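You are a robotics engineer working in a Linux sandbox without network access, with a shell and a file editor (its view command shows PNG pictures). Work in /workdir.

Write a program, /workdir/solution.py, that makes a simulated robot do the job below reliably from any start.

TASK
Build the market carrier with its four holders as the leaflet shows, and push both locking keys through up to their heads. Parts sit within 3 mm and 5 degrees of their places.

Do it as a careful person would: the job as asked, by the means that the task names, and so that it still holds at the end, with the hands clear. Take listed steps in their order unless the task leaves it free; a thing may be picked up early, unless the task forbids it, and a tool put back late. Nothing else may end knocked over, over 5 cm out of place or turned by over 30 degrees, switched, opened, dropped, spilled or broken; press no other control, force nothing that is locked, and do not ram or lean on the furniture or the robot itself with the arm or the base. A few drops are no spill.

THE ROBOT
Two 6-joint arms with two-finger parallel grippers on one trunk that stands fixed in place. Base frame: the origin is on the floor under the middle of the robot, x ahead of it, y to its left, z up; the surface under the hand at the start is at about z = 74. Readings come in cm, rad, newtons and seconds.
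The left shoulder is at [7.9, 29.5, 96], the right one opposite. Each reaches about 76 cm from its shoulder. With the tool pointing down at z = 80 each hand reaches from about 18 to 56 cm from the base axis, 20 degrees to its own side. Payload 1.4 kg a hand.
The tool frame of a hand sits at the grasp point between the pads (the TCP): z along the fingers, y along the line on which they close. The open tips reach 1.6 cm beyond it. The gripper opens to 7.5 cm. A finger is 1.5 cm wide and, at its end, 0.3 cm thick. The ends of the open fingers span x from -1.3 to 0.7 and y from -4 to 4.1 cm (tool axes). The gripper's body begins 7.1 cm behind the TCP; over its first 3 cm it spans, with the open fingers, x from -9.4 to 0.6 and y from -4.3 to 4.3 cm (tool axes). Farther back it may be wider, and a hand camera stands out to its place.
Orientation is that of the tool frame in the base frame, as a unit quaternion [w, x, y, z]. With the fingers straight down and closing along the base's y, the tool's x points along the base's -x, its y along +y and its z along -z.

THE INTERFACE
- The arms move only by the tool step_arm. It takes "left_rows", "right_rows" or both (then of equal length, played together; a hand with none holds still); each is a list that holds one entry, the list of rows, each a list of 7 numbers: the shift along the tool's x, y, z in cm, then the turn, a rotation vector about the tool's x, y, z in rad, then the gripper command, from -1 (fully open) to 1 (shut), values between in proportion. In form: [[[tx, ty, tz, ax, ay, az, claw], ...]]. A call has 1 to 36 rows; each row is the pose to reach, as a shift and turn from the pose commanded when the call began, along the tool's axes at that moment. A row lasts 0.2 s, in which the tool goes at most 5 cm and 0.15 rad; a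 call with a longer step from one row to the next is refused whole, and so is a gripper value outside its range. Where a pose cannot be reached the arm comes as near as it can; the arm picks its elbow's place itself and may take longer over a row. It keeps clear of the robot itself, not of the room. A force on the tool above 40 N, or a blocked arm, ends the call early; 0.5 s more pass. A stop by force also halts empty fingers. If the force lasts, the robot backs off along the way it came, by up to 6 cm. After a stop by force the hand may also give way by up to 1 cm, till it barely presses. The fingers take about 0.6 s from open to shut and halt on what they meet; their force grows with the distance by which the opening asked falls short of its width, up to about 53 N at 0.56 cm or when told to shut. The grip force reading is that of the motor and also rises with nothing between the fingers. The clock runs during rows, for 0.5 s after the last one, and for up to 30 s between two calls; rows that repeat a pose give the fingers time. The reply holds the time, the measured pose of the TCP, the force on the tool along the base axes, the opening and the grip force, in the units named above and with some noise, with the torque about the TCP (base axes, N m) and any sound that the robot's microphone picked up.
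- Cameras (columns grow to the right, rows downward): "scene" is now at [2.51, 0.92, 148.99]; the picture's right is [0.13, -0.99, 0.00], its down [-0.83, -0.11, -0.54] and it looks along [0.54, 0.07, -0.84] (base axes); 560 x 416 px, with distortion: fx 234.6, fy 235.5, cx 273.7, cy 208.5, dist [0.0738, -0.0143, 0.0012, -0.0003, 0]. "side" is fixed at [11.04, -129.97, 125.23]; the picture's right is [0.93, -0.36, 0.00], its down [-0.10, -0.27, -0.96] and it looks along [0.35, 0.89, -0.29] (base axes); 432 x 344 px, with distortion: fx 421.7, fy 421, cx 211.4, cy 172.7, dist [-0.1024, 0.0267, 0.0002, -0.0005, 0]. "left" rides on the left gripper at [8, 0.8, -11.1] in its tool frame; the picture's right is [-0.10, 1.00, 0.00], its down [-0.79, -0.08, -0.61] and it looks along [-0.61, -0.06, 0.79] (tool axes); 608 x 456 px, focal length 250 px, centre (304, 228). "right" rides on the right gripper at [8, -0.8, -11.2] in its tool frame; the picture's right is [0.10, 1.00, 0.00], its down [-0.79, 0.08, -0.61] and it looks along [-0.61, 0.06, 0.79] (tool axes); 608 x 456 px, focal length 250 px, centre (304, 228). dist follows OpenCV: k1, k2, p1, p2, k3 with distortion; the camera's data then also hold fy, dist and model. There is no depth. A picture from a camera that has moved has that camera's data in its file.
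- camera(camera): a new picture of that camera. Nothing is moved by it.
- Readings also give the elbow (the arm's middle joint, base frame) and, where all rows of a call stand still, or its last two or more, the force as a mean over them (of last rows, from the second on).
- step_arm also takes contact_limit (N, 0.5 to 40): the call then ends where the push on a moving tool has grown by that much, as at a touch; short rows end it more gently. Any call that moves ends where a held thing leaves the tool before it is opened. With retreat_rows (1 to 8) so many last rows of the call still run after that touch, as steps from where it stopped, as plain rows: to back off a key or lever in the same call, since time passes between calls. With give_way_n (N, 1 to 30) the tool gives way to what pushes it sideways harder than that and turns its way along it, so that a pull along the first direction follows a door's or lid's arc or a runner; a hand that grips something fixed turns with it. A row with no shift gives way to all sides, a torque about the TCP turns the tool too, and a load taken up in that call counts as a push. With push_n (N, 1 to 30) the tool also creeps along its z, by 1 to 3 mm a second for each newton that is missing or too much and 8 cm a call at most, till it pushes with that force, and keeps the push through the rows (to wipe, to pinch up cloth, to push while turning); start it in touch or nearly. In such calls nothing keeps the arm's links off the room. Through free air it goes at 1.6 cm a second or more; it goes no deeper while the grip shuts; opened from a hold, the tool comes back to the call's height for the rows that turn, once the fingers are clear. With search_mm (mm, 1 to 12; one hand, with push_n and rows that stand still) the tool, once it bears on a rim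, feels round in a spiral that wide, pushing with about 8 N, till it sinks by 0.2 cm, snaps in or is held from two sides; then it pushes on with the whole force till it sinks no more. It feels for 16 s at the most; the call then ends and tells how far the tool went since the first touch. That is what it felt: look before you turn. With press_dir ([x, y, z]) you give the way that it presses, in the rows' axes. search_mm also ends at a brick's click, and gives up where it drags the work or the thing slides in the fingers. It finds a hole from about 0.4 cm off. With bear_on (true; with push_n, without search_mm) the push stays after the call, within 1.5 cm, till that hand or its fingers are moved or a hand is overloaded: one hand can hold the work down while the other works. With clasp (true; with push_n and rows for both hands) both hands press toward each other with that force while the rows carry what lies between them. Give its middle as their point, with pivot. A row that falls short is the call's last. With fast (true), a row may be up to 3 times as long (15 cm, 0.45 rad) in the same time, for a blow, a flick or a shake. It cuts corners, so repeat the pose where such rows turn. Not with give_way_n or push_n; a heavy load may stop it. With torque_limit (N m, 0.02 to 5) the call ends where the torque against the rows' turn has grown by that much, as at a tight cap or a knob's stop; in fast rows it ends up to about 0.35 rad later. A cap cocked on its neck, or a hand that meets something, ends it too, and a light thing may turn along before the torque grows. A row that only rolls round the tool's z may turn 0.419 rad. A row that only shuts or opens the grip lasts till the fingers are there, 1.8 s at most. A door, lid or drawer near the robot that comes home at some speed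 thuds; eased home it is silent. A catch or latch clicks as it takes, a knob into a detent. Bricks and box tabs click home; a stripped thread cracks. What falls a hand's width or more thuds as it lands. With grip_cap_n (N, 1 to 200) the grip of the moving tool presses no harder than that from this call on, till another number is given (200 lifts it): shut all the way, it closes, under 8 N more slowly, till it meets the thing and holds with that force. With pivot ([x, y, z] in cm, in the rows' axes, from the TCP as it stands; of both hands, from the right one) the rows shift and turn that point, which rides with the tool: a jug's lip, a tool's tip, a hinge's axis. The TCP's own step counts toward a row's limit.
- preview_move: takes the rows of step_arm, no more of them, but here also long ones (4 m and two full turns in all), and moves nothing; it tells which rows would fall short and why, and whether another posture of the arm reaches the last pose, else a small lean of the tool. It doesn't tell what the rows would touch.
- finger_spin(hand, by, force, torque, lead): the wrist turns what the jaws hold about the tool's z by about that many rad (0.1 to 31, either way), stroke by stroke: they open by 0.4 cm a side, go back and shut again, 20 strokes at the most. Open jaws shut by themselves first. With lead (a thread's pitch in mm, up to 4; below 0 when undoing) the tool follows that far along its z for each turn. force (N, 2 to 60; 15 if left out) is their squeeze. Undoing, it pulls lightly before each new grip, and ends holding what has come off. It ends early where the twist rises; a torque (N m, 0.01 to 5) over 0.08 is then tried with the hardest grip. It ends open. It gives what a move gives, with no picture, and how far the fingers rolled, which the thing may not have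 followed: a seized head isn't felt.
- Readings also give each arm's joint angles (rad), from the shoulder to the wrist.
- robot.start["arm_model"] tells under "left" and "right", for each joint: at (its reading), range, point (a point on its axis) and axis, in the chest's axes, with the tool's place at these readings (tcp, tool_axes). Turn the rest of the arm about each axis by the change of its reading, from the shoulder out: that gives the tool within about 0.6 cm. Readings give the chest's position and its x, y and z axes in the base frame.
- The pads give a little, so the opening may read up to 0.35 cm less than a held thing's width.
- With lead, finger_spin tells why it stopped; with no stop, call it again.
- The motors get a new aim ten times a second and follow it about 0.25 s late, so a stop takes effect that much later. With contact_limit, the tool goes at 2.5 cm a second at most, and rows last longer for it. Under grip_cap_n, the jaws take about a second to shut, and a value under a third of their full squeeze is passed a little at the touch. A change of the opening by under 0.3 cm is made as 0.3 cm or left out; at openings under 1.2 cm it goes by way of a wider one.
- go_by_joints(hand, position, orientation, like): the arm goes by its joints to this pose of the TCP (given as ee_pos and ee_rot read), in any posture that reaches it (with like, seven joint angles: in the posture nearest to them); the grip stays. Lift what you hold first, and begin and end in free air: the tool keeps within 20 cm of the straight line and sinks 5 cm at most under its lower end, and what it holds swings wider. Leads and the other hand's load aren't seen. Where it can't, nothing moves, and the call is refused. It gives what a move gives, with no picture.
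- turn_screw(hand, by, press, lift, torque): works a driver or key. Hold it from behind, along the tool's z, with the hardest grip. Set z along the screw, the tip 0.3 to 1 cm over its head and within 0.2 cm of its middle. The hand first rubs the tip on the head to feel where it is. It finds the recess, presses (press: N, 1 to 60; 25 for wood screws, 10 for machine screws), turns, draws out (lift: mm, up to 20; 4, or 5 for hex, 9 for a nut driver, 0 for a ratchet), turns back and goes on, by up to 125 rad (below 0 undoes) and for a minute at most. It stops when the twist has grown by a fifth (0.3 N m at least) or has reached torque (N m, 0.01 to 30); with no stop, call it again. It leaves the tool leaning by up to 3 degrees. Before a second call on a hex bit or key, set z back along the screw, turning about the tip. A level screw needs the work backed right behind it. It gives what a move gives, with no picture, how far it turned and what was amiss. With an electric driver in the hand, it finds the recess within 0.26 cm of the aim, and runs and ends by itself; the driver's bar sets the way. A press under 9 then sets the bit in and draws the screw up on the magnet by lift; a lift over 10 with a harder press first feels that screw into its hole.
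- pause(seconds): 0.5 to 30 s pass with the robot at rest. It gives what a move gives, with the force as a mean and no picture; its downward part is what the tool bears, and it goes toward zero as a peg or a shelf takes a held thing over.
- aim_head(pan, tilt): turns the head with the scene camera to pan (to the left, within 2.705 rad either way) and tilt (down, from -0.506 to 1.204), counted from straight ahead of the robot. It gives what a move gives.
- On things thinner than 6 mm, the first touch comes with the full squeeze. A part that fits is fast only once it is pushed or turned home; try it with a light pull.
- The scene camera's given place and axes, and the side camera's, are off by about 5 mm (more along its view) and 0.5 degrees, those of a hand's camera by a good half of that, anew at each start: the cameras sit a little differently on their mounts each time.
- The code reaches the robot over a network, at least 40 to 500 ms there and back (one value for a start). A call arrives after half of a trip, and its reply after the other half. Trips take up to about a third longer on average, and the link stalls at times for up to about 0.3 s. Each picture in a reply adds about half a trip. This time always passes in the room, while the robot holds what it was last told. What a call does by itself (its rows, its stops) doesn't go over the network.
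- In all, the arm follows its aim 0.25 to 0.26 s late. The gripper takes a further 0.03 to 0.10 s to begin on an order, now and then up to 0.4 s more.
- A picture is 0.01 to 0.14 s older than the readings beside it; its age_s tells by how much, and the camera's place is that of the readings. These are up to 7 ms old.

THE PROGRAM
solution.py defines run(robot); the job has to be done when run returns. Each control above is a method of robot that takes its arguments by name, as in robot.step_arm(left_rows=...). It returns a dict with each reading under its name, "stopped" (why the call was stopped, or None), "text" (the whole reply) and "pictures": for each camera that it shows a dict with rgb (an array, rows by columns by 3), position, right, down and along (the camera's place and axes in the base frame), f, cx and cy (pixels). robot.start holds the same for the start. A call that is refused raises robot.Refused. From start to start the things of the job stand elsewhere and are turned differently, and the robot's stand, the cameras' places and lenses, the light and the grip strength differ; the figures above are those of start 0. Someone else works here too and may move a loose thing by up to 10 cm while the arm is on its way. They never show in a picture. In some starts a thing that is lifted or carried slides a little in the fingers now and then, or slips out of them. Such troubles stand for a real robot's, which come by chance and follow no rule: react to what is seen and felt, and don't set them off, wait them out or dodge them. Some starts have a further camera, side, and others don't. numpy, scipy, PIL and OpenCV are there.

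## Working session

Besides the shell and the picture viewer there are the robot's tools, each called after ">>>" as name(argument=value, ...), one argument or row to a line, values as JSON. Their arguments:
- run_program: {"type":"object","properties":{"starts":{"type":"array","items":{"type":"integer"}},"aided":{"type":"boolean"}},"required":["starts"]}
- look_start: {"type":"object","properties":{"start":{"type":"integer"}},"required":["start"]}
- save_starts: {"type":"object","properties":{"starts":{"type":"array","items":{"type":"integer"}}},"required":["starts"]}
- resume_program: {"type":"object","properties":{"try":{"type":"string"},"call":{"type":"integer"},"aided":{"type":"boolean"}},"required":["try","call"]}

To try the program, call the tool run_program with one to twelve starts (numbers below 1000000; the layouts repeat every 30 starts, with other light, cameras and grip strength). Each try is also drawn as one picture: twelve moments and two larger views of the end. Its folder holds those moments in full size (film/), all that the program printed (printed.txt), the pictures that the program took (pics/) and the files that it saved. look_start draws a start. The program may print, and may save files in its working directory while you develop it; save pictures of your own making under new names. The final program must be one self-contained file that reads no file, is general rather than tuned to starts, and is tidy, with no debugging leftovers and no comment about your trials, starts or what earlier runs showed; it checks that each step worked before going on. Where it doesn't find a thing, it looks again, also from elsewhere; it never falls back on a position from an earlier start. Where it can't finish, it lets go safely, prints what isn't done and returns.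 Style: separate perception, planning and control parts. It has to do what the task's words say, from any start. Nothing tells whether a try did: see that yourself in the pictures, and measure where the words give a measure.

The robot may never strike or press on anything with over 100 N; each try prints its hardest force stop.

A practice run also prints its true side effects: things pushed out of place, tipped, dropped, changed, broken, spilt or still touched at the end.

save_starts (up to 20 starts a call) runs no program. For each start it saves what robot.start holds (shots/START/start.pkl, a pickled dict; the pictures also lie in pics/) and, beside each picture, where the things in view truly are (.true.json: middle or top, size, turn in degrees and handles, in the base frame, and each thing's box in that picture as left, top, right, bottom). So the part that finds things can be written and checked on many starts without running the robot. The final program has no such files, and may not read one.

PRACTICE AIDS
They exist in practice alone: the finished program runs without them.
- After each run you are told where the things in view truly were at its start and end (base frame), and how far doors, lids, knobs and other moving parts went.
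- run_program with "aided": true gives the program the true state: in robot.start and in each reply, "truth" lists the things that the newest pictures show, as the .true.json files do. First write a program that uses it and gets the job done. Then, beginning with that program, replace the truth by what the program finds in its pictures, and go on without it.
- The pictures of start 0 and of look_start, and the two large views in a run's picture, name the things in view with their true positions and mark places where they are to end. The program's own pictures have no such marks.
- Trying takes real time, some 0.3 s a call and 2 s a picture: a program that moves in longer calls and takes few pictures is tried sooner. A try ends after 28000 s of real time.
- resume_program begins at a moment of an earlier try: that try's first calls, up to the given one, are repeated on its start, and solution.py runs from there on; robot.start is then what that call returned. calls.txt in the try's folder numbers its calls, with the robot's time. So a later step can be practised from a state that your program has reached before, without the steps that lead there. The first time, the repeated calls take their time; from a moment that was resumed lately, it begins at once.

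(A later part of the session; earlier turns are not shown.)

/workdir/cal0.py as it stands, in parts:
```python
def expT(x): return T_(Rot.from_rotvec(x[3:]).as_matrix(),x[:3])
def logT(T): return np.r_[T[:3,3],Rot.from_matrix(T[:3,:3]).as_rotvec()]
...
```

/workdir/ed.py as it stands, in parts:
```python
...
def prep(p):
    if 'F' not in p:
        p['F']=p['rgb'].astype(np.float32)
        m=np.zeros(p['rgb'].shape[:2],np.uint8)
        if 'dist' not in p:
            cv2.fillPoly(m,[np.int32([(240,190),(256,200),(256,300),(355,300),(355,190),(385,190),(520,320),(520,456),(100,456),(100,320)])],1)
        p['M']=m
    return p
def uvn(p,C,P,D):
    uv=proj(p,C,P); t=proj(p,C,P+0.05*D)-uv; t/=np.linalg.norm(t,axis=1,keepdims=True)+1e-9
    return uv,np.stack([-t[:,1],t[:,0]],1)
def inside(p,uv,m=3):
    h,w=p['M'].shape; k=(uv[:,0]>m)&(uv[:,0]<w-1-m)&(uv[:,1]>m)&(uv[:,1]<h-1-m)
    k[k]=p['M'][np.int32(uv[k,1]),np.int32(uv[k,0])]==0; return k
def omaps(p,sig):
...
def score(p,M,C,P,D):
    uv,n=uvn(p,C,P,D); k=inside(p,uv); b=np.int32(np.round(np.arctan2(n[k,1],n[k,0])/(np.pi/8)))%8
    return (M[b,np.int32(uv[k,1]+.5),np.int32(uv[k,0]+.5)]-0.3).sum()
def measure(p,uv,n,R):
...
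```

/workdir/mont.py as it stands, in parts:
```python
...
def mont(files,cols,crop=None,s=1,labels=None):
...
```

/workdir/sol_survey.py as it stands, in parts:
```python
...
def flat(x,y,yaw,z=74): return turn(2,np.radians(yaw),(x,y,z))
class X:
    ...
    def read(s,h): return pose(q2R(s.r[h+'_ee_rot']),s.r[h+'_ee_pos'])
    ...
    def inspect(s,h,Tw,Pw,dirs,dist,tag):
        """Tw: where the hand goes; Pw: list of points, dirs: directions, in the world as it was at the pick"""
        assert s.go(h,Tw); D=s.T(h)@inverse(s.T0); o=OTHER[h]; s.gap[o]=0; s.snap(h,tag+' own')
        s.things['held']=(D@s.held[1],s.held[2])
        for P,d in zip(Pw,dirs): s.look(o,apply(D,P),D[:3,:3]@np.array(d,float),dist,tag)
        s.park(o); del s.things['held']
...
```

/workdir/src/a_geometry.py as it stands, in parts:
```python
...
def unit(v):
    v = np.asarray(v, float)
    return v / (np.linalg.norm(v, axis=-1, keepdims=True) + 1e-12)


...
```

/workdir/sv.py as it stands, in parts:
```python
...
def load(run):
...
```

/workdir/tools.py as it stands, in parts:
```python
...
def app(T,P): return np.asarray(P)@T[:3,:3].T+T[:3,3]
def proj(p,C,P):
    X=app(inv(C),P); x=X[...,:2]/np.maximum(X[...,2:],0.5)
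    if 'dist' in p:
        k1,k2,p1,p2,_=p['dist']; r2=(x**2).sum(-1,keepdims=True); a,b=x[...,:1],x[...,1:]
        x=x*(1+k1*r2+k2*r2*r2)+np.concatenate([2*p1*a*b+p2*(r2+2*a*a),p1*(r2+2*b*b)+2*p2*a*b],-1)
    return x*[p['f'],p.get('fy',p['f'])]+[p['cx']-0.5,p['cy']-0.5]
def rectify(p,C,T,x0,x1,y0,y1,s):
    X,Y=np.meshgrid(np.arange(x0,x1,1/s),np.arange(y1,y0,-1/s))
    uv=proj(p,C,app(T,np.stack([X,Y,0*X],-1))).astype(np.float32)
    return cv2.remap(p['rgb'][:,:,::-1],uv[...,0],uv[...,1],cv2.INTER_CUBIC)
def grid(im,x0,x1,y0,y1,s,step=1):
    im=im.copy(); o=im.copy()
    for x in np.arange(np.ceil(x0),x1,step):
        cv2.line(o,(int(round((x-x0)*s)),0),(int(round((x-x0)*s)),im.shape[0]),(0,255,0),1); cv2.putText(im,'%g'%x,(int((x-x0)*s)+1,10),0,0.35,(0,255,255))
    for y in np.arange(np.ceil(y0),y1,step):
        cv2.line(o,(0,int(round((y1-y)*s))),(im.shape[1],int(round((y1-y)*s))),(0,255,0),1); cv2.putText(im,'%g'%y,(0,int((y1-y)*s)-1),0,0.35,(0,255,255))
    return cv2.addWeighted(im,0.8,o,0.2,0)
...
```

View /workdir/v/a.png

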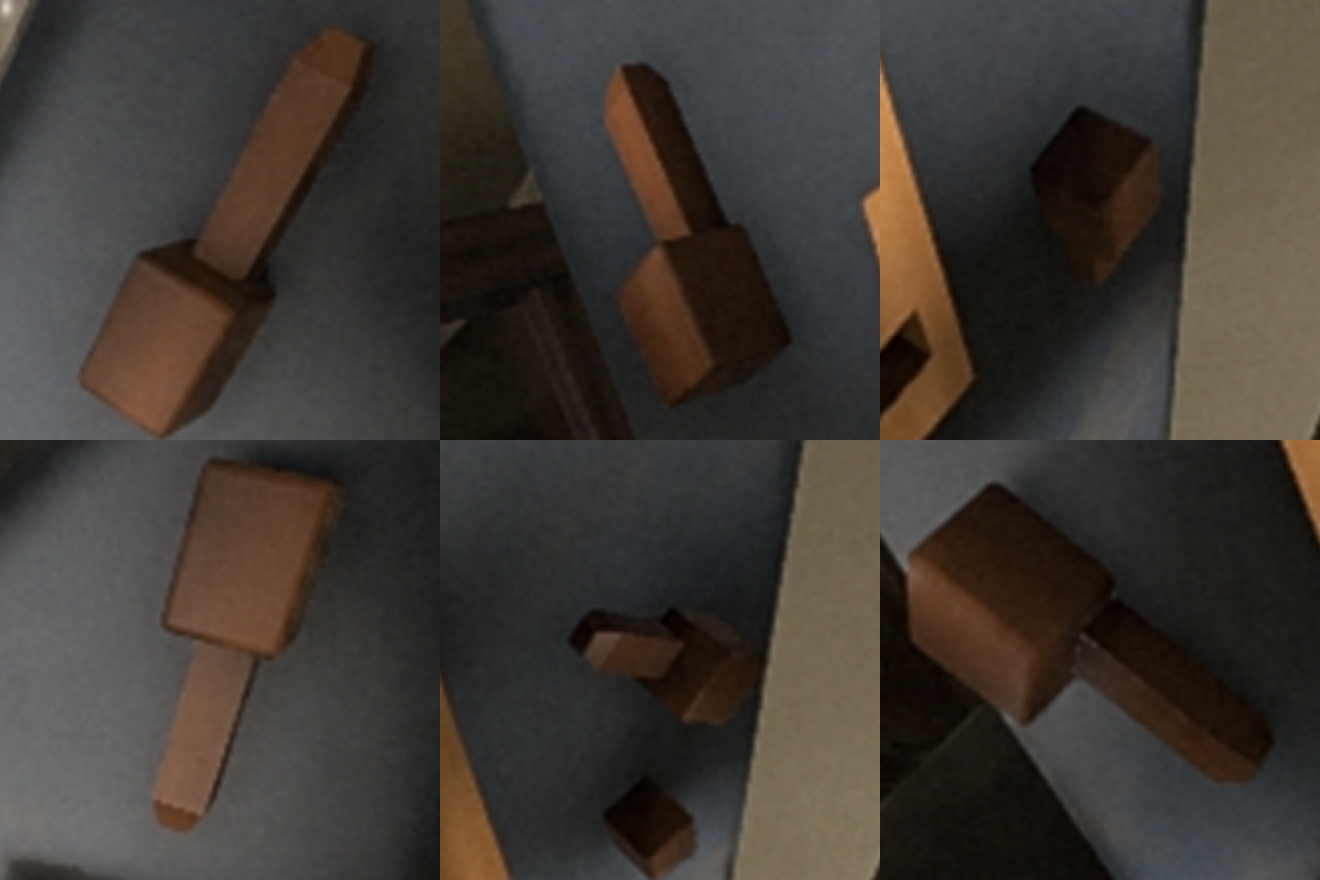

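View /workdir/v/b.png

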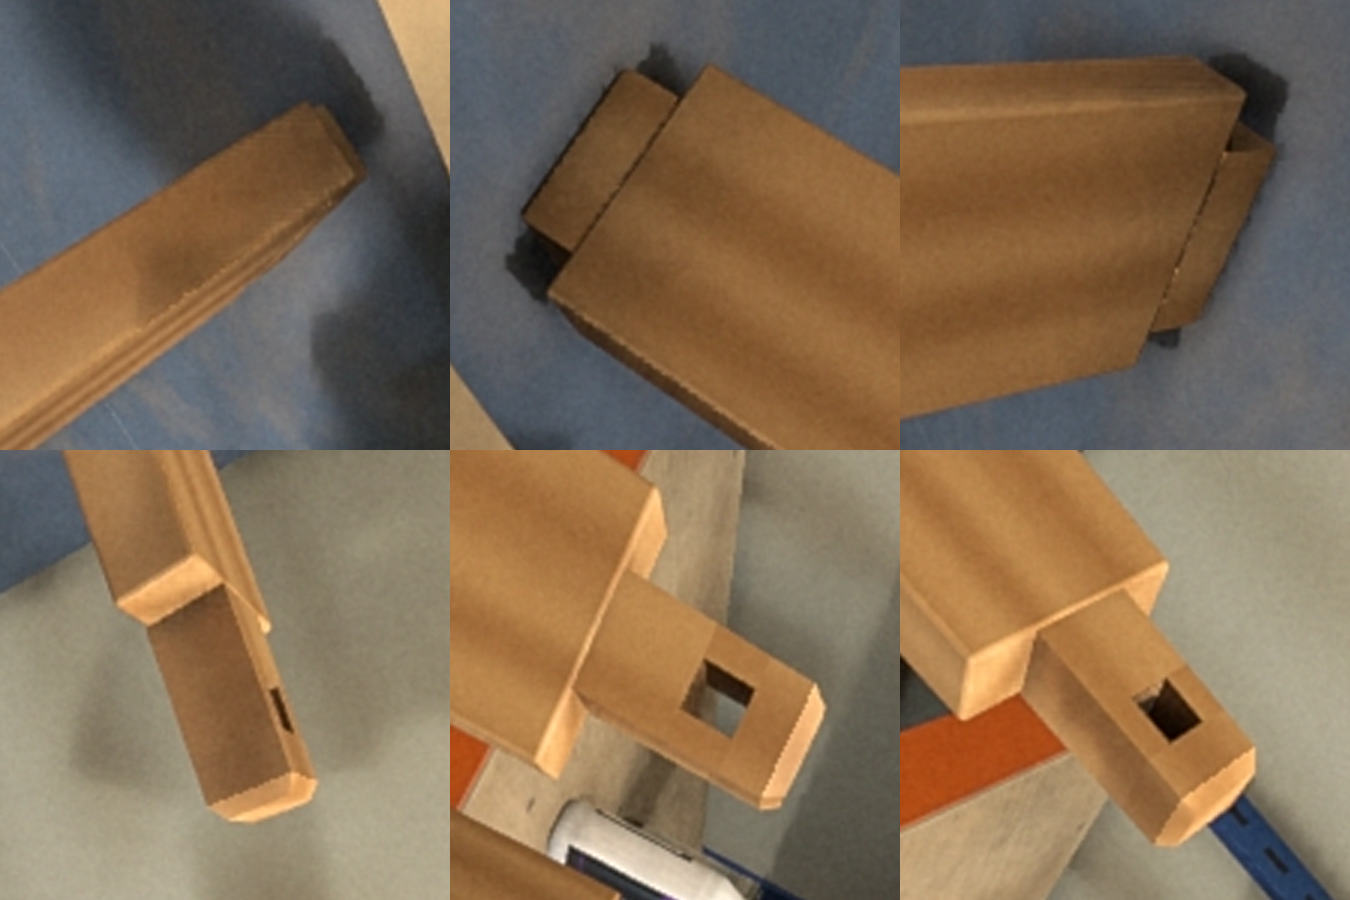

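```bash
cd /workdir; python3 -c "
from sv import *
L,M=load('011_start2')
ims=[L[i]['pic']['rgb'][:340,40:570,::-1].copy() for i in (26,27,28,29,30,31,32,17,18)]
cv2.imwrite('v/a.png',mont(ims,3,s=1.1,labels=(26,27,28,29,30,31,32,17,18)))
"
```

```text
(no output)
```

View /workdir/v/a.png

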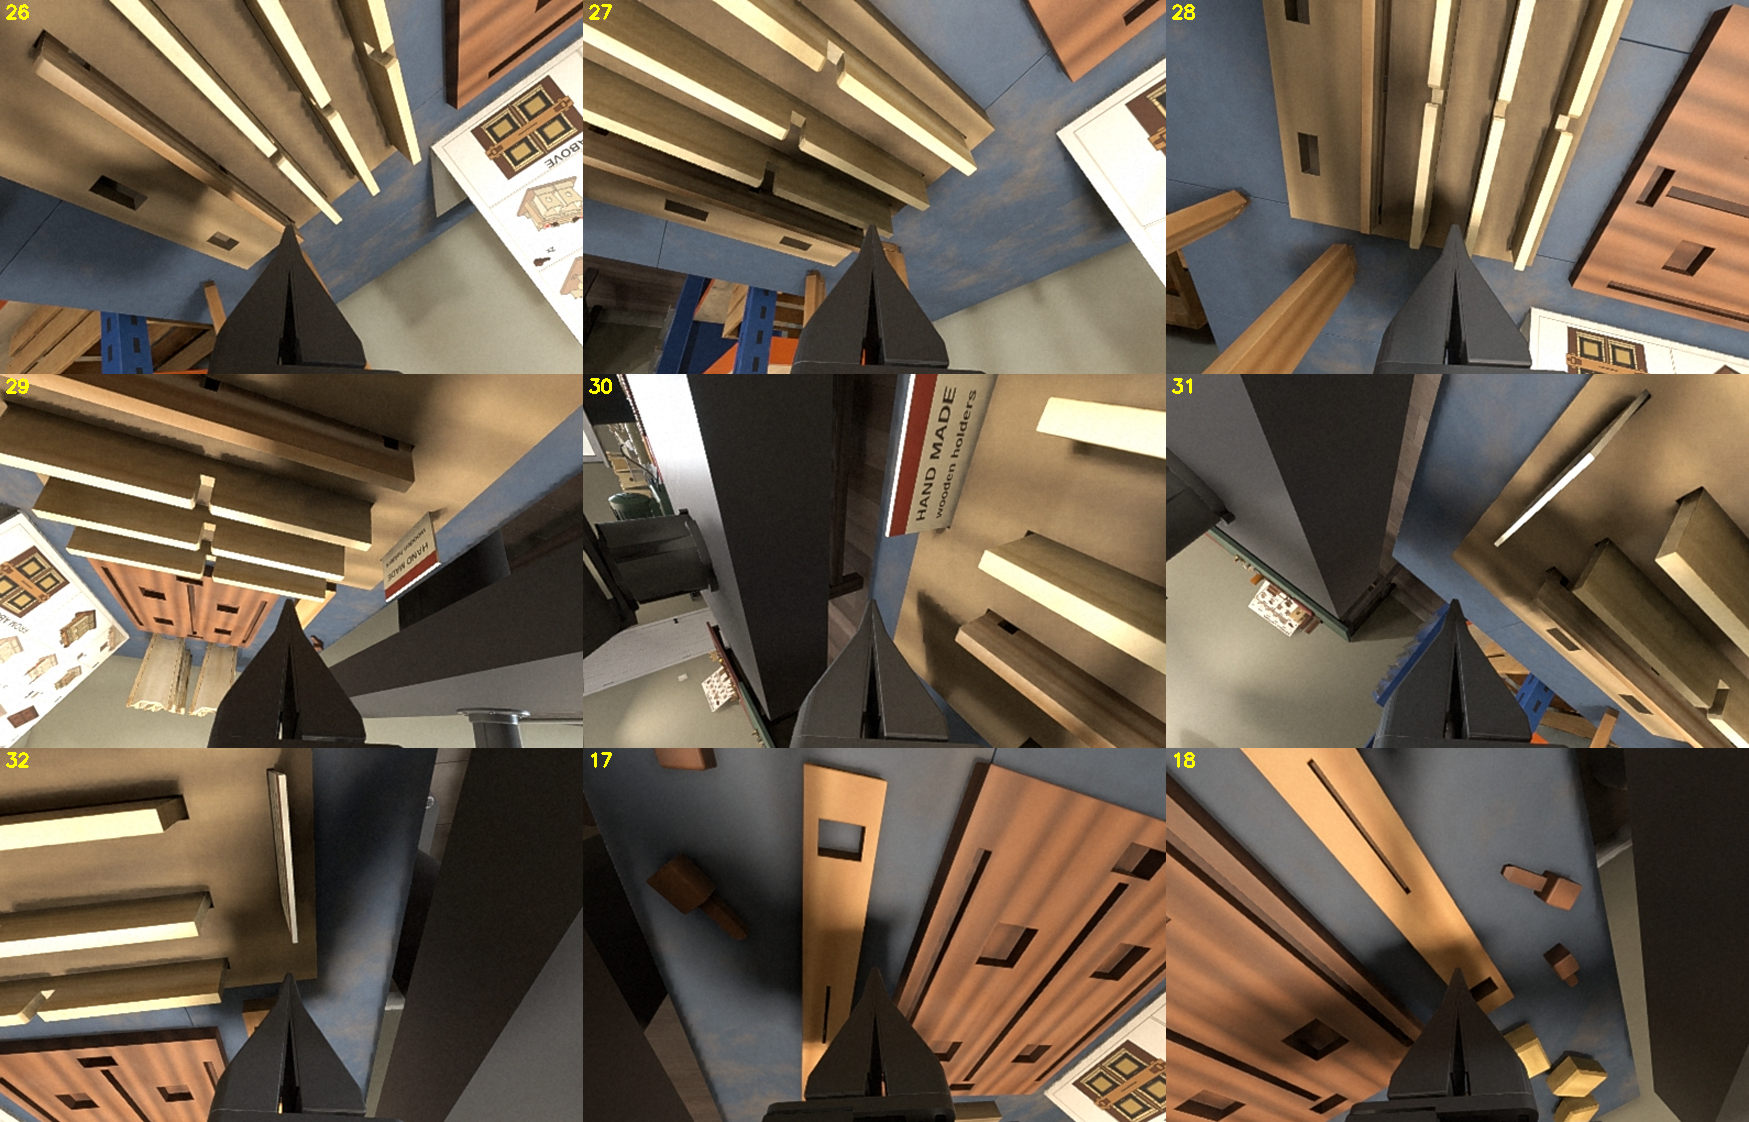

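```bash
cd /workdir; python3 -c "
from sv import *
L,M=load('011_start2')
H=S.flat(36.7,29.1,0)
def plane(n,b,t):
    n=np.array(n,float); up=np.array([0,0,15.8])+n*(t-b); up/=np.linalg.norm(up); r=np.cross(up,n); r/=np.linalg.norm(r)
    return H@T_(np.c_[r,up,np.cross(r,up)],n*b)
ims=[]
for i,n,b,t in [(1,(-1,0,0),2.8,4.05),(2,(-1,0,0),2.8,4.05),(2,(0,-1,0),3.1,4.8),(3,(0,-1,0),3.1,4.8),(7,(0,-1,0),3.1,4.8)]:
    ims.append(grid(rectify(L[i]['pic'],L[i]['C'],plane(n,b,t),-5.5,5.5,-1,17,34),-5.5,5.5,-1,17,34))
cv2.imwrite('v/a.png',mont(ims,5))
"
```

```text
(no output)
```

View /workdir/v/a.png

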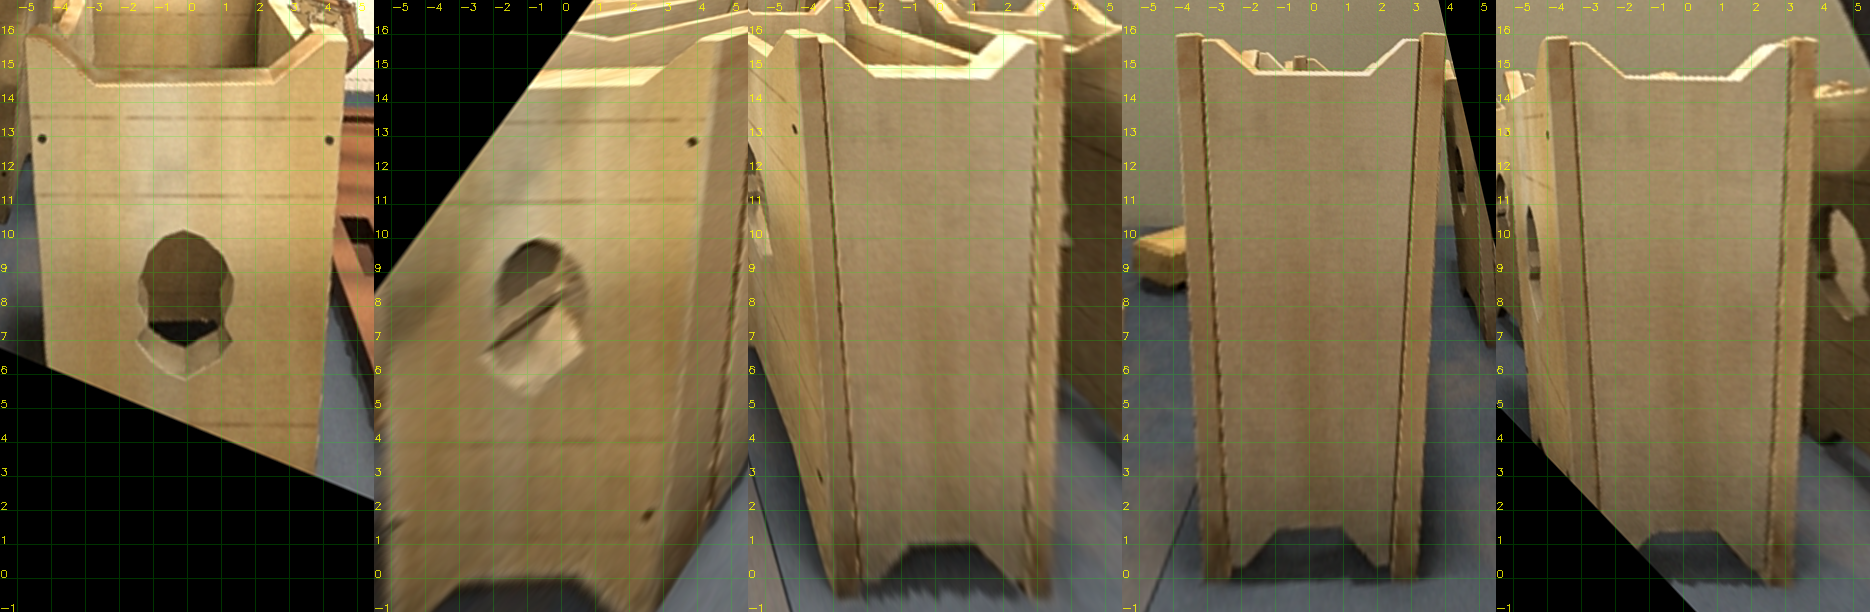

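```bash
cd /workdir; cat > src/c0_shape.py <<'E'
# ======================================================================================
# The parts' shapes
# ======================================================================================

def both(half, middle=0.0):
    return middle - half, middle + half


def cuboid(x, y, z):
    return np.array(list(itertools.product(x, y, z)), float)


def frustum(low_half, low, high_half, high):
    return np.vstack([cuboid(both(low_half[0]), both(low_half[1]), [low]),
                      cuboid(both(high_half[0]), both(high_half[1]), [high])])


def carved(bounds, holes):
    """Cuboids that together make up a cuboid less the holes; all are given by their bounds."""
    pieces = [np.array(bounds, float)]
    for hole in np.array(holes, float):
        whole, pieces = pieces, []
        for piece in whole:
            if np.any(piece[:, 0] >= hole[:, 1]) or np.any(piece[:, 1] <= hole[:, 0]):
                pieces.append(piece)
                continue
            for axis, end in itertools.product((2, 1, 0), (0, 1)):
                if piece[axis, 0] < hole[axis, end] < piece[axis, 1]:
                    pieces.append(piece.copy())
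                    pieces[-1][axis, 1 - end] = piece[axis, end] = hole[axis, end]
    return [cuboid(*piece) for piece in pieces]


def faces(corners):
    """Planes (normal, offset) of the corners' convex hull, with the normals pointing out."""
    planes = ConvexHull(corners).equations
    same = np.abs(planes[:, None] - planes).max(2) < 1e-4
    return planes[same.argmax(1) == np.arange(len(planes))]


class Solid:
    """A body made of convex pieces, each given by its corners."""

    def __init__(self, pieces):
        self.pieces = pieces
        planes = [faces(corners) for corners in pieces]
        most = max(len(p) for p in planes)
        self.planes = np.array([np.resize(p, (most, 4)) for p in planes], np.float32)
        self.corners = np.vstack(pieces)
        self.low, self.high = self.corners.min(0), self.corners.max(0)
        self.middle = (self.low + self.high) / 2
        self.radius = np.linalg.norm(self.high - self.middle)

    def heights(self, points):
        return np.moveaxis(self.planes[..., :3] @ points.T.astype(np.float32), -1, 0) + self.planes[..., 3]

    def distance(self, points):
        """About how far the points lie outside; negative inside."""
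        return self.heights(points).max(2).min(1)

    def hides(self, eye, points, margin=-0.01):
        """Whether the body, grown by the margin, lies between the eye and each point."""
        rays = points - eye
        along = np.clip(rays @ (self.middle - eye) / (rays * rays).sum(1), 0, 1)
        near = np.linalg.norm(eye + along[:, None] * rays - self.middle, axis=1) < self.radius + 2 * abs(margin)
        if near.any():
            first, last = self.heights(eye[None]) - margin, self.heights(points[near]) - margin
            rise = last - first
            crossing = -first / np.where(rise == 0, 1e-9, rise)
            enter = np.where(rise < 0, crossing, 0).max(2)
            leave = np.where(rise >= 0, crossing, 1).min(2)
            near[near] = (np.maximum(enter, 0) < np.minimum(leave, 1)).any(1)
        return near

    def creases(self, step):
        """Points along the body's edges, and the edges' directions there."""
        points, directions = [], []
        for corners in self.pieces:
            planes = faces(corners)
            on = np.abs(corners @ planes[:, :3].T + planes[:, 3]) < 1e-3
            for i, j in itertools.combinations(range(len(corners)), 2):
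                length = np.linalg.norm(corners[j] - corners[i])
                if (on[i] & on[j]).sum() >= 2 and length > 0.25:
                    count = int(length / step) + 1
                    t = 0.5 + (np.arange(count) + 0.5 - count / 2) / count * (length - 0.15) / length
                    points.append(corners[i] + t[:, None] * (corners[j] - corners[i]))
                    directions.append(np.tile((corners[j] - corners[i]) / length, (count, 1)))
        points, directions = np.vstack(points), np.vstack(directions)
        across = unit(np.cross(directions, (0.31, 0.53, 0.79)))
        filled = np.mean([self.distance(points + 0.02 * (np.cos(a) * across + np.sin(a) * np.cross(directions, across))) < 0
                          for a in np.arange(36) * np.pi / 18], 0)
        keep = (np.abs(filled - 0.5) > 0.06) & (filled < 0.92)
        return points[keep], directions[keep]
E
cat > dims.py <<'E'
import numpy as np
exec(open('src/a_geometry.py').read()); exec(open('src/c0_shape.py').read())
def block(peg=1.5,ph=1.2,sh=2.8,cx=.3,cy=.3,a=2.65,b=2.2,top=3.2):
    return [cuboid(both(peg),both(peg),(0,ph)),cuboid(both(a),both(b),(ph,sh)),frustum((a,b),sh,(a-cx,b-cy),top)]
def upright(tw=1.5,th=1.4,sh=18.5,w=1.1,hz=20.7,hw=.43,hh=.43,ch=.3,cx=.25,cy=.25,t=.7,top=22.7,bw=2.3):
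    return [cuboid(both(t),both(tw),(0,th)),cuboid(both(t),both(bw),(th,sh))]+carved((both(t),both(w),(sh,top-ch)),[(both(2),both(hw),both(hh,hz))])+[frustum((t,w),top-ch,(t-cx,w-cy),top)]
def key(hl=1.6,s=.4,sz=.4,tl=.5,ts=.22,z=.9,a=.8,L=4.8):
    x=-L/2+hl
    return [cuboid((-L/2,x),both(a),(0,1.8)),cuboid((x,L/2-tl),both(s),both(sz,z)),np.vstack([cuboid([L/2-tl],both(s),both(sz,z)),cuboid([L/2],both(ts),both(ts,z))])]
def bar(u=11.8,a=.8,b=1.2,sl=3.15,sw=.15,sd=.8):
    return carved((both(14.3),both(1.7),(0,1.6)),[(both(a,s*u),both(b),(-1,3)) for s in(-1,1)]+[(both(sl),both(sw),(1.6-sd,3))])
def longd(w=.45,z=2.8,t=.4,L=10.6,h=4.8):
    return carved((both(L),both(t),(0,h)),[(both(w),both(1),(z,6))])
def cross(w=.45,z=2.0,t=.4,L=10.7,v=9.4):
    return carved((both(L),both(t),(0,4)),[(both(w,s*v),both(1),(-1,z)) for s in(-1,0,1)])
def card(): return [cuboid(both(3),both(.1),(0,5))]
def floor(sd=1.2,md=1.4,gd=.8,s=1.535,ma=.74,mb=1.53,gl=10.675,gw=.425,su=5.6,sv=5.,mu=11.8,gv=9.4,a=13.7,b=10.8):
    return carved((both(a),both(b),(0,1.8)),[(both(gl),both(gw,k*gv),(1.8-gd,3)) for k in(-1,0,1)]+[(both(s,i*su),both(s,j*sv),(1.8-sd,3)) for i in(-1,1) for j in(-1,1)]+[(both(ma,i*mu),both(mb),(1.8-md,3)) for i in(-1,1)])
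def rack(x0=-17.3,x1=12.7,y0=-10.5,y1=15.,h=2.2,sl=10.8,sw=.5,my=-5.5,mx0=-5,mx1=5,ma=1.6,mb=.8,cx=-14.8,cy=6.3,cl=3.2,cw=.2):
    return carved(((x0,x1),(y0,y1),(0,h)),[(both(sl),both(sw,4.2*k),(1,3)) for k in range(4)]+[(both(ma,m),both(mb,my),(.8,3)) for m in(mx0,mx1)]+[(both(cw,cx),both(cl,cy),(1.4,3))])
def holder(xb=3.25,xt=4.0,yb=3.6,yt=4.78,t=.7,n0=2.6,n1=4.2,nz=14.5,m0=1.5,m1=2.8,mz=1.3,pin=.2,pt=.45,p0=1.75,p1=2.7,pz=14.8,q0=1.,q1=2.2,qz=1.4,H=15.8):
    X=lambda z:xb+(xt-xb)*z/H; Y=lambda z:yb+(yt-yb)*z/H
    out=[]
    for s in(-1,1):
        thick=lambda P:np.array([(s*(X(z)-d),y,z) for y,z in P for d in(0,t)])
        thin=lambda P:np.array([(x,s*(Y(z)-pin-d),z) for x,z in P for d in(0,pt)])
        out.append(thick([(k*Y(z),z) for k in(-1,1) for z in(mz,nz)])); out.append(thin([(k*(X(z)-t),z) for k in(-1,1) for z in(qz,pz)]))
        for k in(-1,1):
            out.append(thick([(k*n0,nz),(k*Y(nz),nz),(k*Y(H),H),(k*n1,H)])); out.append(thick([(k*m0,mz),(k*Y(mz),mz),(k*Y(0),0),(k*m1,0)]))
            out.append(thin([(k*p0,pz),(k*(X(pz)-t),pz),(k*(X(H)-t),H),(k*p1,H)])); out.append(thin([(k*q0,qz),(k*(X(qz)-t),qz),(k*(X(.2)-t),.2),(k*q1,.2)]))
    return out
E
cat > dfit.py <<'E'
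from sv import *
import ed,inspect,dims as Dm,itertools
def defaults(f): return {k:v.default for k,v in inspect.signature(f).parameters.items()}
class Item:
    def __init__(s,f,T,par=None): s.f=f; s.T=T; s.par=par if par is not None else defaults(f); s.build()
    def build(s):
        s.S=Dm.Solid(s.f(**s.par)); s.P,s.D=s.S.creases(.3)
        # barycentric record
        V=s.S.corners; idx=np.zeros((len(s.P),2),int); tt=np.zeros(len(s.P)); best=np.full(len(s.P),9.); o=0
        for c in s.S.pieces:
            for i,j in itertools.combinations(range(len(c)),2):
                d=c[j]-c[i]; t=(s.P-c[i])@d/(d@d); e=np.linalg.norm(c[i]+t[:,None]*d-s.P,axis=1)+(t<0)+(t>1)
                k=e<best; best[k]=e[k]; idx[k]=(o+i,o+j); tt[k]=t[k]
            o+=len(c)
        s.idx,s.tt=idx,tt
    def pts(s,par): V=np.vstack(s.f(**par)); return V[s.idx[:,0]]*(1-s.tt[:,None])+V[s.idx[:,1]]*s.tt[:,None]
def vis(e,it,items):
    p=ed.prep(e['pic']); W=app(it.T,it.P); uv=proj(p,e['C'],W); k=ed.inside(p,uv)&(app(inv(e['C']),W)[:,2]>3)
    for o in items: k[k]=~o.S.hides(app(inv(o.T),e['C'][:3,3]),app(inv(o.T),W[k]))
    return k
def coarse(e,fit,items,R=9):
    p=ed.prep(e['pic']); P=[];D=[]
    for it in fit: k=vis(e,it,items); P.append(app(it.T,it.P[k])); D.append(it.D[k]@it.T[:3,:3].T)
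    P=np.vstack(P);D=np.vstack(D); M=ed.omaps(p,1.5); k=np.random.permutation(len(P))[:250]
    c=[(ed.score(p,M,e['C']@expT(np.r_[0,0,z,a/250,b/250,0]),P[k],D[k]),a,b,z) for a in range(-R,R+1,1) for b in range(-R,R+1,1) for z in(-.15,0,.15)]
    _,a,b,z=max(c); e['C']=e['C']@expT(np.r_[0,0,z,a/250,b/250,0])
def bundle(E,fit,items,names,Rs=(7,5,3,2,1.5),dof=(0,1,5),cs=(.15,.003)):
    par=fit[0].par
    for e in E: e.setdefault('C0',e['C'].copy())
    for e in E: coarse(e,fit,items)
    p0=dict(par)
    for R in Rs:
        obs=[]
        for ie,e in enumerate(E):
            for ii,it in enumerate(fit):
                k=np.flatnonzero(vis(e,it,items))
                if not len(k): continue
                uv,n=ed.uvn(e['pic'],e['C'],app(it.T,it.P[k]),it.D[k]@it.T[:3,:3].T); d,w=ed.measure(e['pic'],uv,n,R); obs.append((ie,ii,k,n,(uv*n).sum(1)+d,w))
        def unpack(x):
            q=dict(par); q.update({n:par[n]+v for n,v in zip(names,x)}); o=len(names); Ts=[]
            for it in fit: v=np.zeros(6); v[list(dof)]=x[o:o+len(dof)]; o+=len(dof); Ts.append(it.T@expT(v))
            return q,Ts,[e['C']@expT(x[o+6*i:o+6*i+6]) for i,e in enumerate(E)]
        def f(x):
            q,Ts,Cs=unpack(x); P=[it.pts(q if it.f is fit[0].f else it.par) for it in fit]
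            r=np.concatenate([w*((proj(E[ie]['pic'],Cs[ie],app(Ts[ii],P[ii][k]))*n).sum(1)-tg) for ie,ii,k,n,tg,w in obs]); c=R/4
            r=np.sign(r)*c*np.sqrt(np.log1p((r/c)**2))
            return np.r_[r,np.concatenate([logT(inv(e['C0'])@C)/np.repeat(cs,3) for e,C in zip(E,Cs)])*.7,[(q[n]-p0[n])/1. for n in names]]
        o=least_squares(f,np.zeros(len(names)+len(dof)*len(fit)+6*len(E)),max_nfev=8); q,Ts,Cs=unpack(o.x); par.update(q)
        for it,T in zip(fit,Ts): it.T=T; it.build()
        for e,C in zip(E,Cs): e['C']=C
    sd=np.sqrt(np.diag(np.linalg.pinv(o.jac.T@o.jac)))*.5
    print(fit[0].f.__name__,' '.join('%s=%.3f(%.2f)'%(n,par[n],s) for n,s in zip(names,sd)),'med',np.median(np.abs(o.fun)).round(2))
    for it in fit: print('  ',it.T[:3,3],np.degrees(Rot.from_matrix(it.T[:3,:3]).as_euler('xyz')))
def show(e,fit,items,P,half,s):
    im=cv2.resize(e['pic']['rgb'][:,:,::-1],None,fx=s,fy=s,interpolation=cv2.INTER_CUBIC); im=np.uint8(255*(im/255)**.7)
    for it in fit:
        for u in proj(e['pic'],e['C'],app(it.T,it.P[vis(e,it,items)])): cv2.circle(im,tuple(np.int32(((u+.5)*s-.5)*16)),14,(0,255,0),-1,cv2.LINE_AA,4)
    u,v=proj(e['pic'],e['C'],np.array(P,float)); b=half*s*2; im=cv2.copyMakeBorder(im,b,b,b,b,0); x,y=int(u*s)+half*s,int(v*s)+half*s
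    return im[y:y+b,x:x+b]
E
cat > d1.py <<'E'
from dfit import *
L,M=load('011_start2')
b=Item(Dm.block,S.flat(26.5,27.8,-94)); E=[L[i] for i in(8,9,10)]
bundle(E,[b],[b],['ph','sh','cx','cy'])
ims=[show(e,[b],[b],(26.5,27.8,76),85,2) for e in E]
u=Item(Dm.upright,S.flat(54.5,-29.1,101)); E=[L[i] for i in range(20,26)]
bundle(E,[u],[u],['tw','th','sh','w','hz','hw','hh','ch','cx','cy'])
ims+=[show(L[i],[u],[u],(54.5,-29.1,z),57,3) for i,z in((21,75),(24,94.5),(25,94.5))]
kp=defaults(Dm.key); k=[Item(Dm.key,S.flat(19.3,22.3,97),kp),Item(Dm.key,S.flat(19,14.1,-51),kp)]
ims+=[show(L[i],k,k,P,42,4) for i,P in((11,(19.3,22.3,75)),(14,(19,14.1,75)))]
cv2.imwrite('v/a.png',mont(ims,4))
E
time python3 d1.py
```

```text
block ph=0.996(0.01) sh=2.843(0.01) cx=0.266(0.00) cy=0.242(0.00) med 0.15
   [26.76 27.73 74.  ] [  0.     0.   -93.84]
upright tw=1.519(0.01) th=1.258(0.01) sh=18.729(0.01) w=1.011(0.00) hz=20.846(0.01) hw=0.441(0.01) hh=0.461(0.01) ch=0.227(0.01) cx=0.045(0.03) cy=0.446(0.09) med 0.17
   [ 54.48 -29.1   74.  ] [  0.     0.   100.33]
real	0m5.864s
user	0m7.622s
sys	0m0.600s
```

View /workdir/v/a.png

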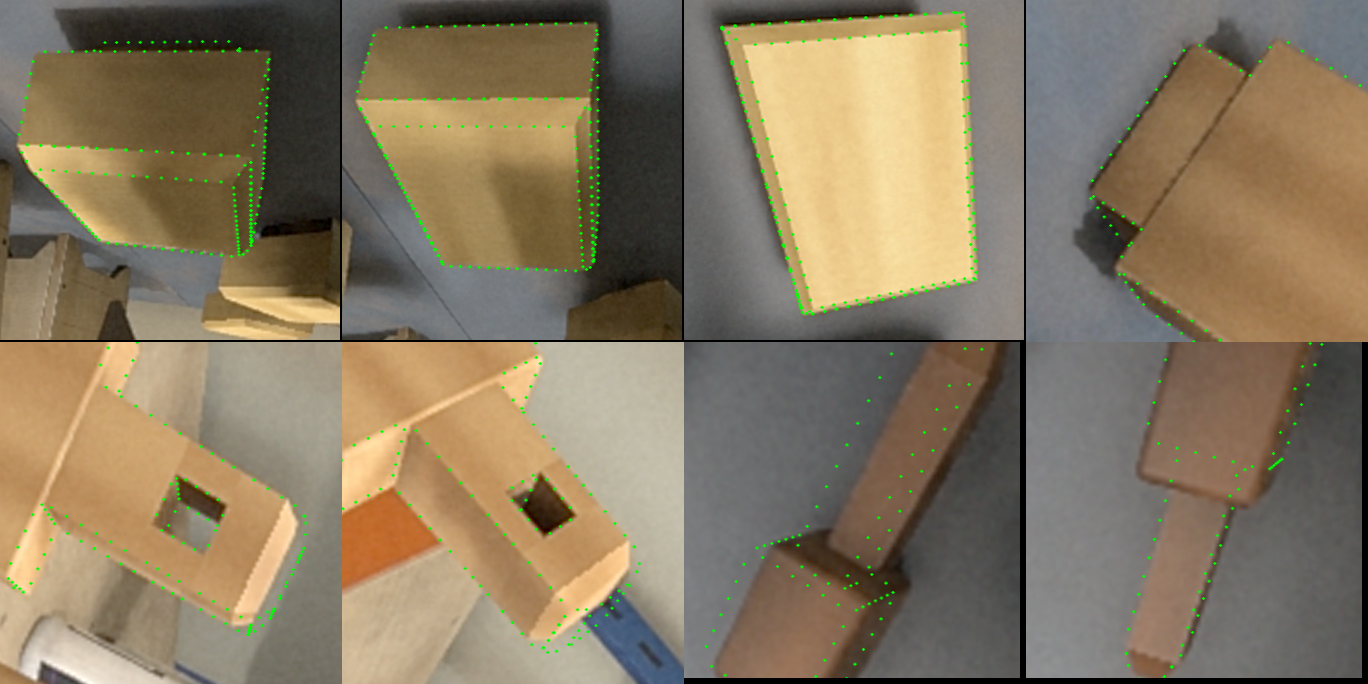

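```bash
cd /workdir; cat > d1.py <<'E'
from dfit import *
L,M=load('011_start2')
p=defaults(Dm.upright); p.update(sh=18.9,hz=21.0,w=1.0,ch=.3,th=1.3)
u=Item(Dm.upright,S.flat(54.5,-29.1,100.5),p); E=[L[i] for i in range(20,26)]
bundle(E,[u],[u],['tw','th','sh','w','hz','hw','hh','ch','cx','cy','t'],cs=(.25,.004))
ims=[show(L[i],[u],[u],(54.5,-29.1,z),57,3) for i,z in((23,94.5),(24,94.5),(25,94.5))]
kp=defaults(Dm.key); kp.update(z=.45,hl=1.8); k=[Item(Dm.key,S.flat(19.3,22.3,97),kp),Item(Dm.key,S.flat(19,14.1,-51),kp)]
bundle([L[i] for i in range(11,17)],k,k,['hl','s','sz','tl','ts','z'],cs=(.25,.004))
ims+=[show(L[i],k,k,P,57,3) for i,P in((11,(19.3,22.3,75)),(12,(19.3,22.3,75)),(14,(19,14.1,75)),(15,(19,14.1,75)),(16,(19,14.1,75)))]
cv2.imwrite('v/a.png',mont(ims,4))
E
time python3 d1.py
```

```text
upright tw=1.528(0.01) th=1.248(0.01) sh=19.005(0.01) w=1.011(0.00) hz=21.100(0.01) hw=0.441(0.01) hh=0.458(0.01) ch=0.321(0.01) cx=0.218(0.02) cy=0.194(0.02) t=0.707(0.00) med 0.17
   [ 54.5 -29.1  74. ] [ 0.    0.   99.91]
key hl=1.910(0.01) s=0.413(0.00) sz=0.398(0.00) tl=0.366(0.01) ts=0.251(0.01) z=0.420(0.01) med 0.21
   [19.23 22.39 74.  ] [ 0.    0.   96.49]
   [18.91 14.06 74.  ] [  0.     0.   -51.21]
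real	0m7.600s
user	0m10.909s
sys	0m0.551s
```

View /workdir/v/a.png

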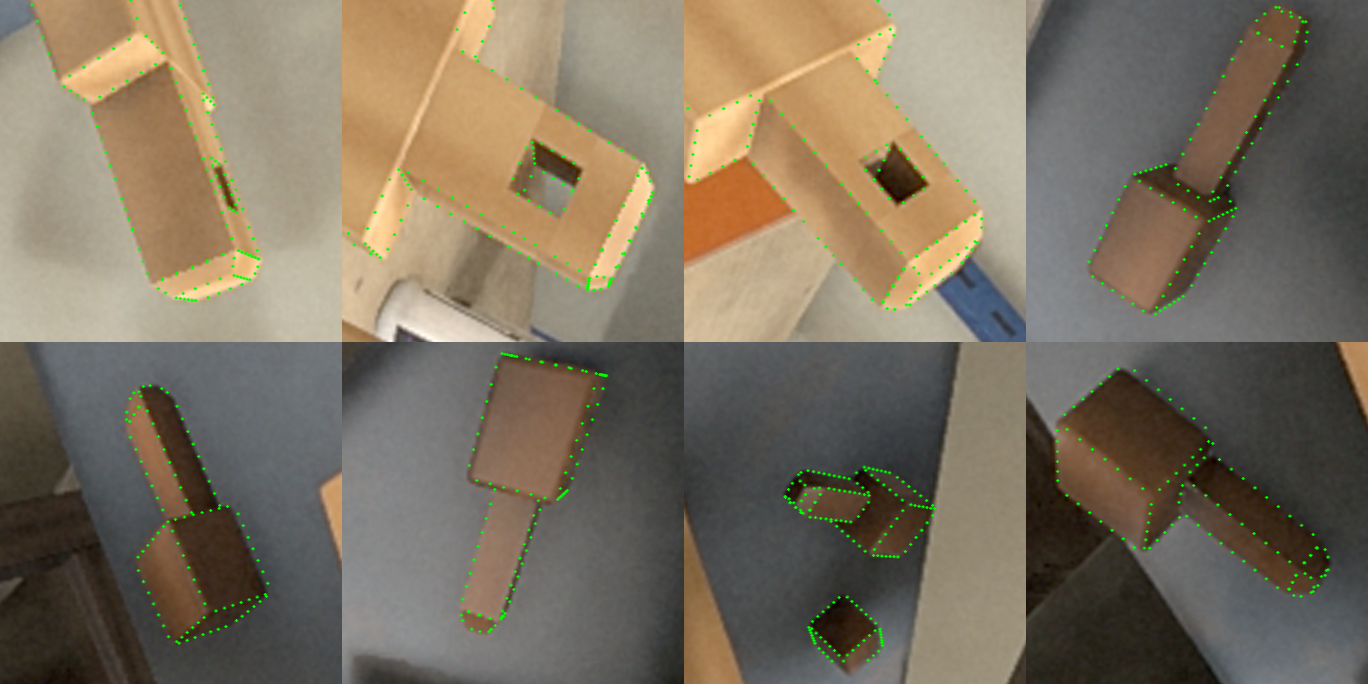

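```bash
cd /workdir; cat > d2.py <<'E'
from dfit import *
L,M=load('011_start2')
f=Item(Dm.floor,S.flat(41.5,7.9,-93)); b=Item(Dm.bar,S.flat(25.6,6.5,-90))
E=[L[i] for i in (2,3,4,6,17,18,19,28)]
bundle(E,[f],[f,b],['sd','md','gd','s','ma','mb','gl','gw'],cs=(.25,.004))
bundle([L[i] for i in(6,17,18,19)],[b],[f,b],['u','a','b','sl','sw'],cs=(.25,.004))
ims=[show(L[i],[f,b],[f,b],P,110,2) for i,P in((17,(30,17,75)),(18,(27,7,75)))]
lp=defaults(Dm.longd); ds=[Item(Dm.longd,S.flat(37.8,y,0,75),lp) for y in(-13.1,-17.3,-21.5)]; c=Item(Dm.cross,S.flat(37.8,-25.7,0,75)); r=Item(Dm.rack,S.flat(37.8,-25.7,0))
al=ds+[c,r]; E=[L[i] for i in range(26,33)]
bundle(E,ds,al,['w','z','t','L'],cs=(.25,.004))
cv2.imwrite('v/a.png',mont(ims,4))
G=S.flat(37.8,-25.7,0,76.2)
ims=[grid(rectify(L[i]['pic'],L[i]['C'],G,-19,15,-12,17,18),-19,15,-12,17,18,2) for i in (28,32,29,0)]
cv2.imwrite('v/b.png',mont(ims,2))
pickle.dump([e['C'] for e in L],open('v/C.pkl','wb'))
E
time python3 d2.py
```

```text
floor sd=1.050(0.01) md=1.338(0.01) gd=0.762(0.01) s=1.538(0.00) ma=0.736(0.00) mb=1.528(0.01) gl=10.677(0.01) gw=0.425(0.00) med 0.12
   [41.57  7.86 74.  ] [  0.     0.   -92.93]
bar u=11.798(0.01) a=0.758(0.00) b=1.049(0.00) sl=3.039(0.02) sw=0.137(0.00) med 0.11
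   [25.68  6.41 74.  ] [  0.    0.  -90.2]
longd w=0.464(0.00) z=2.794(0.01) t=0.367(0.00) L=10.550(0.04) med 0.14
   [ 37.9  -12.95  75.  ] [ 0.    0.   -0.05]
   [ 37.88 -17.13  75.  ] [ 0.    0.   -0.13]
   [ 37.88 -21.31  75.  ] [ 0.    0.   -0.07]
real	0m16.971s
user	0m24.734s
sys	0m0.583s
```

View /workdir/v/b.png

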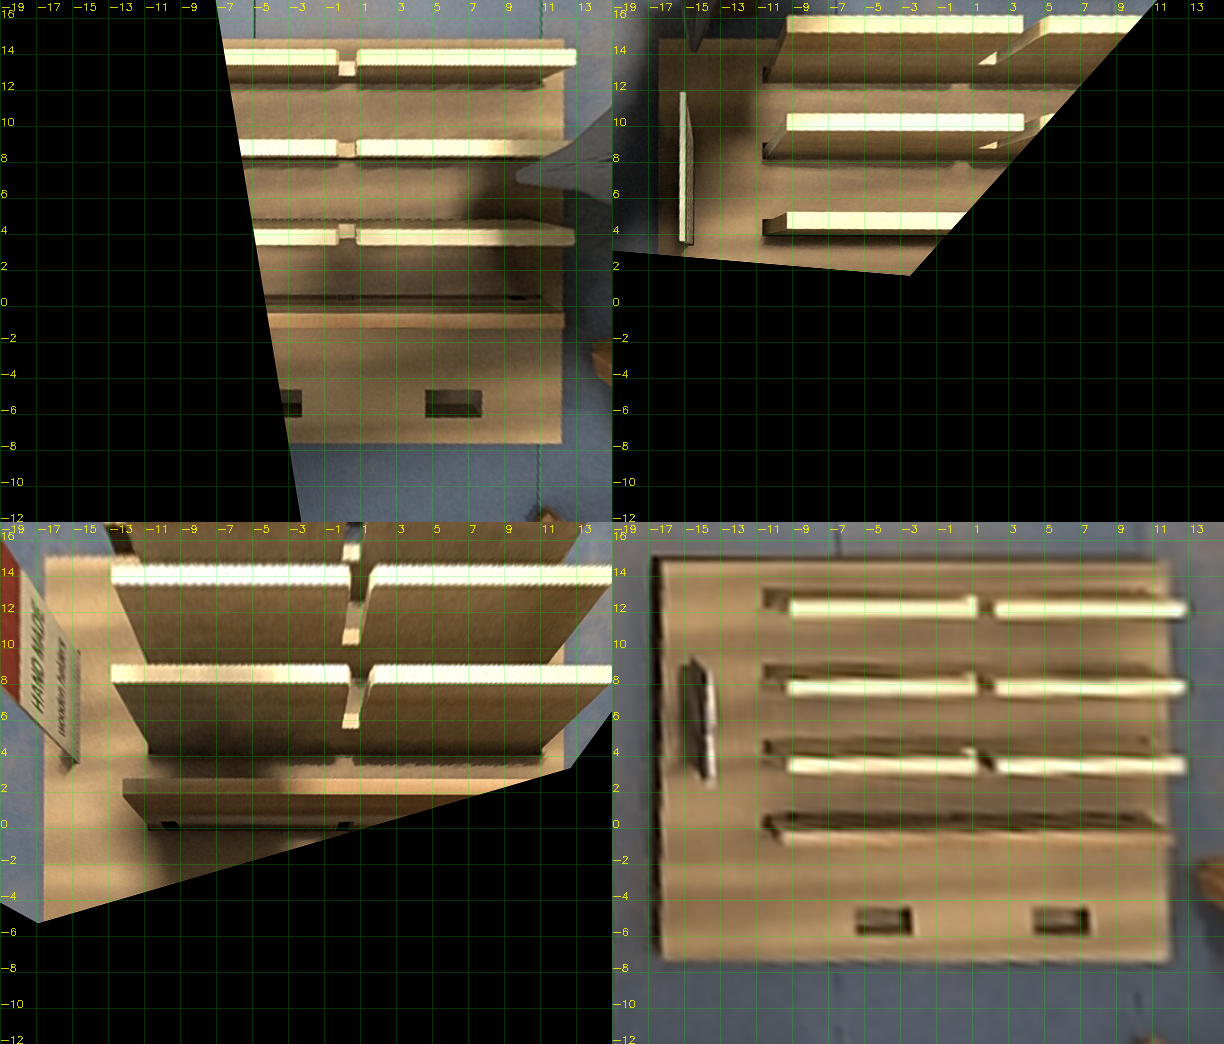

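```bash
cd /workdir; cat > d2.py <<'E'
from dfit import *
L,M=load('011_start2')
for e,C in zip(L,pickle.load(open('v/C.pkl','rb'))): e['C0']=e['C']; e['C']=C
lp=defaults(Dm.longd); lp.update(t=.37); ds=[Item(Dm.longd,S.flat(37.88,y,-.08,75),lp) for y in(-12.95,-17.13,-21.31)]; cp=defaults(Dm.cross); cp.update(t=.37); c=Item(Dm.cross,S.flat(37.88,-25.5,0,75),cp)
rp=defaults(Dm.rack); rp.update(x0=-16.4,x1=12.15,y0=-7.7,y1=14.7,my=-5.6,mx0=-4.1,mx1=6.1,ma=1.55,mb=.75,cx=-14.8,sw=.45)
r=Item(Dm.rack,S.flat(37.88,-25.5,0),rp)
al=ds+[c,r]; E=[L[i] for i in range(26,33)]
import dfit; dfit.coarse=lambda *a,**k:0
bundle(E,[r]+ds,al,['x0','x1','y0','y1','h','sl','sw','my','mx0','mx1','ma','mb'],cs=(.25,.004))
bundle(E,[c,r]+ds,al,['w','z','t','L'],cs=(.25,.004),Rs=(4,3,2,1.5))
ims=[show(L[i],al,al,P,100,2) for i,P in((29,(33,-24,77)),(30,(26,-21,77)),(32,(25,-19,77)),(26,(33,-26,77)))]
import importlib; importlib.reload(dfit)
h=Item(Dm.holder,S.flat(36.7,29.1,0)); E=[L[i] for i in range(1,8)]
dfit.bundle(E,[h],[h],'xb xt yb yt t n0 n1 nz m0 m1 mz pin pt p0 p1 pz q0 q1 qz'.split(),cs=(.25,.004))
ims+=[cv2.resize(show(L[i],[h],[h],(36.7,29.1,84),140,2),(400,400),interpolation=cv2.INTER_AREA) for i in (2,3,5,6)]
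cv2.imwrite('v/a.png',mont(ims,4))
E
time python3 d2.py
```

```text
rack x0=-16.487(0.00) x1=12.107(0.01) y0=-7.790(0.01) y1=14.611(0.00) h=2.387(0.00) sl=10.780(0.01) sw=0.475(0.00) my=-5.581(0.01) mx0=-3.976(0.01) mx1=6.142(0.02) ma=1.579(0.01) mb=0.777(0.01) med 0.13
   [ 37.85 -25.51  74.  ] [ 0.    0.   -0.14]
   [ 37.92 -12.91  75.  ] [ 0.   0.  -0.1]
   [ 37.92 -17.12  75.  ] [ 0.    0.   -0.15]
   [ 37.9  -21.31  75.  ] [ 0.    0.   -0.11]
cross w=0.449(0.01) z=2.011(0.01) t=0.356(0.00) L=10.683(0.01) med 0.13
   [ 37.88 -25.5   75.  ] [ 0.    0.   -0.11]
   [ 37.85 -25.5   74.  ] [ 0.    0.   -0.13]
   [ 37.92 -12.9   75.  ] [ 0.    0.   -0.09]
   [ 37.91 -17.11  75.  ] [ 0.    0.   -0.13]
   [ 37.9  -21.31  75.  ] [ 0.    0.   -0.11]
holder xb=3.085(0.00) xt=4.051(0.01) yb=3.527(0.01) yt=4.809(0.01) t=0.712(0.00) n0=2.658(0.01) n1=4.190(0.01) nz=14.504(0.01) m0=1.696(0.05) m1=2.947(0.05) mz=1.171(0.03) pin=0.014(0.00) pt=0.708(0.00) p0=1.652(0.01) p1=2.977(0.01) pz=14.683(0.01) q0=0.889(0.03) q1=2.206(0.03) qz=1.520(0.02) med 0.16
   [36.77 29.21 74.  ] [0.   0.   0.06]
real	0m20.856s
user	0m31.421s
sys	0m0.332s
```

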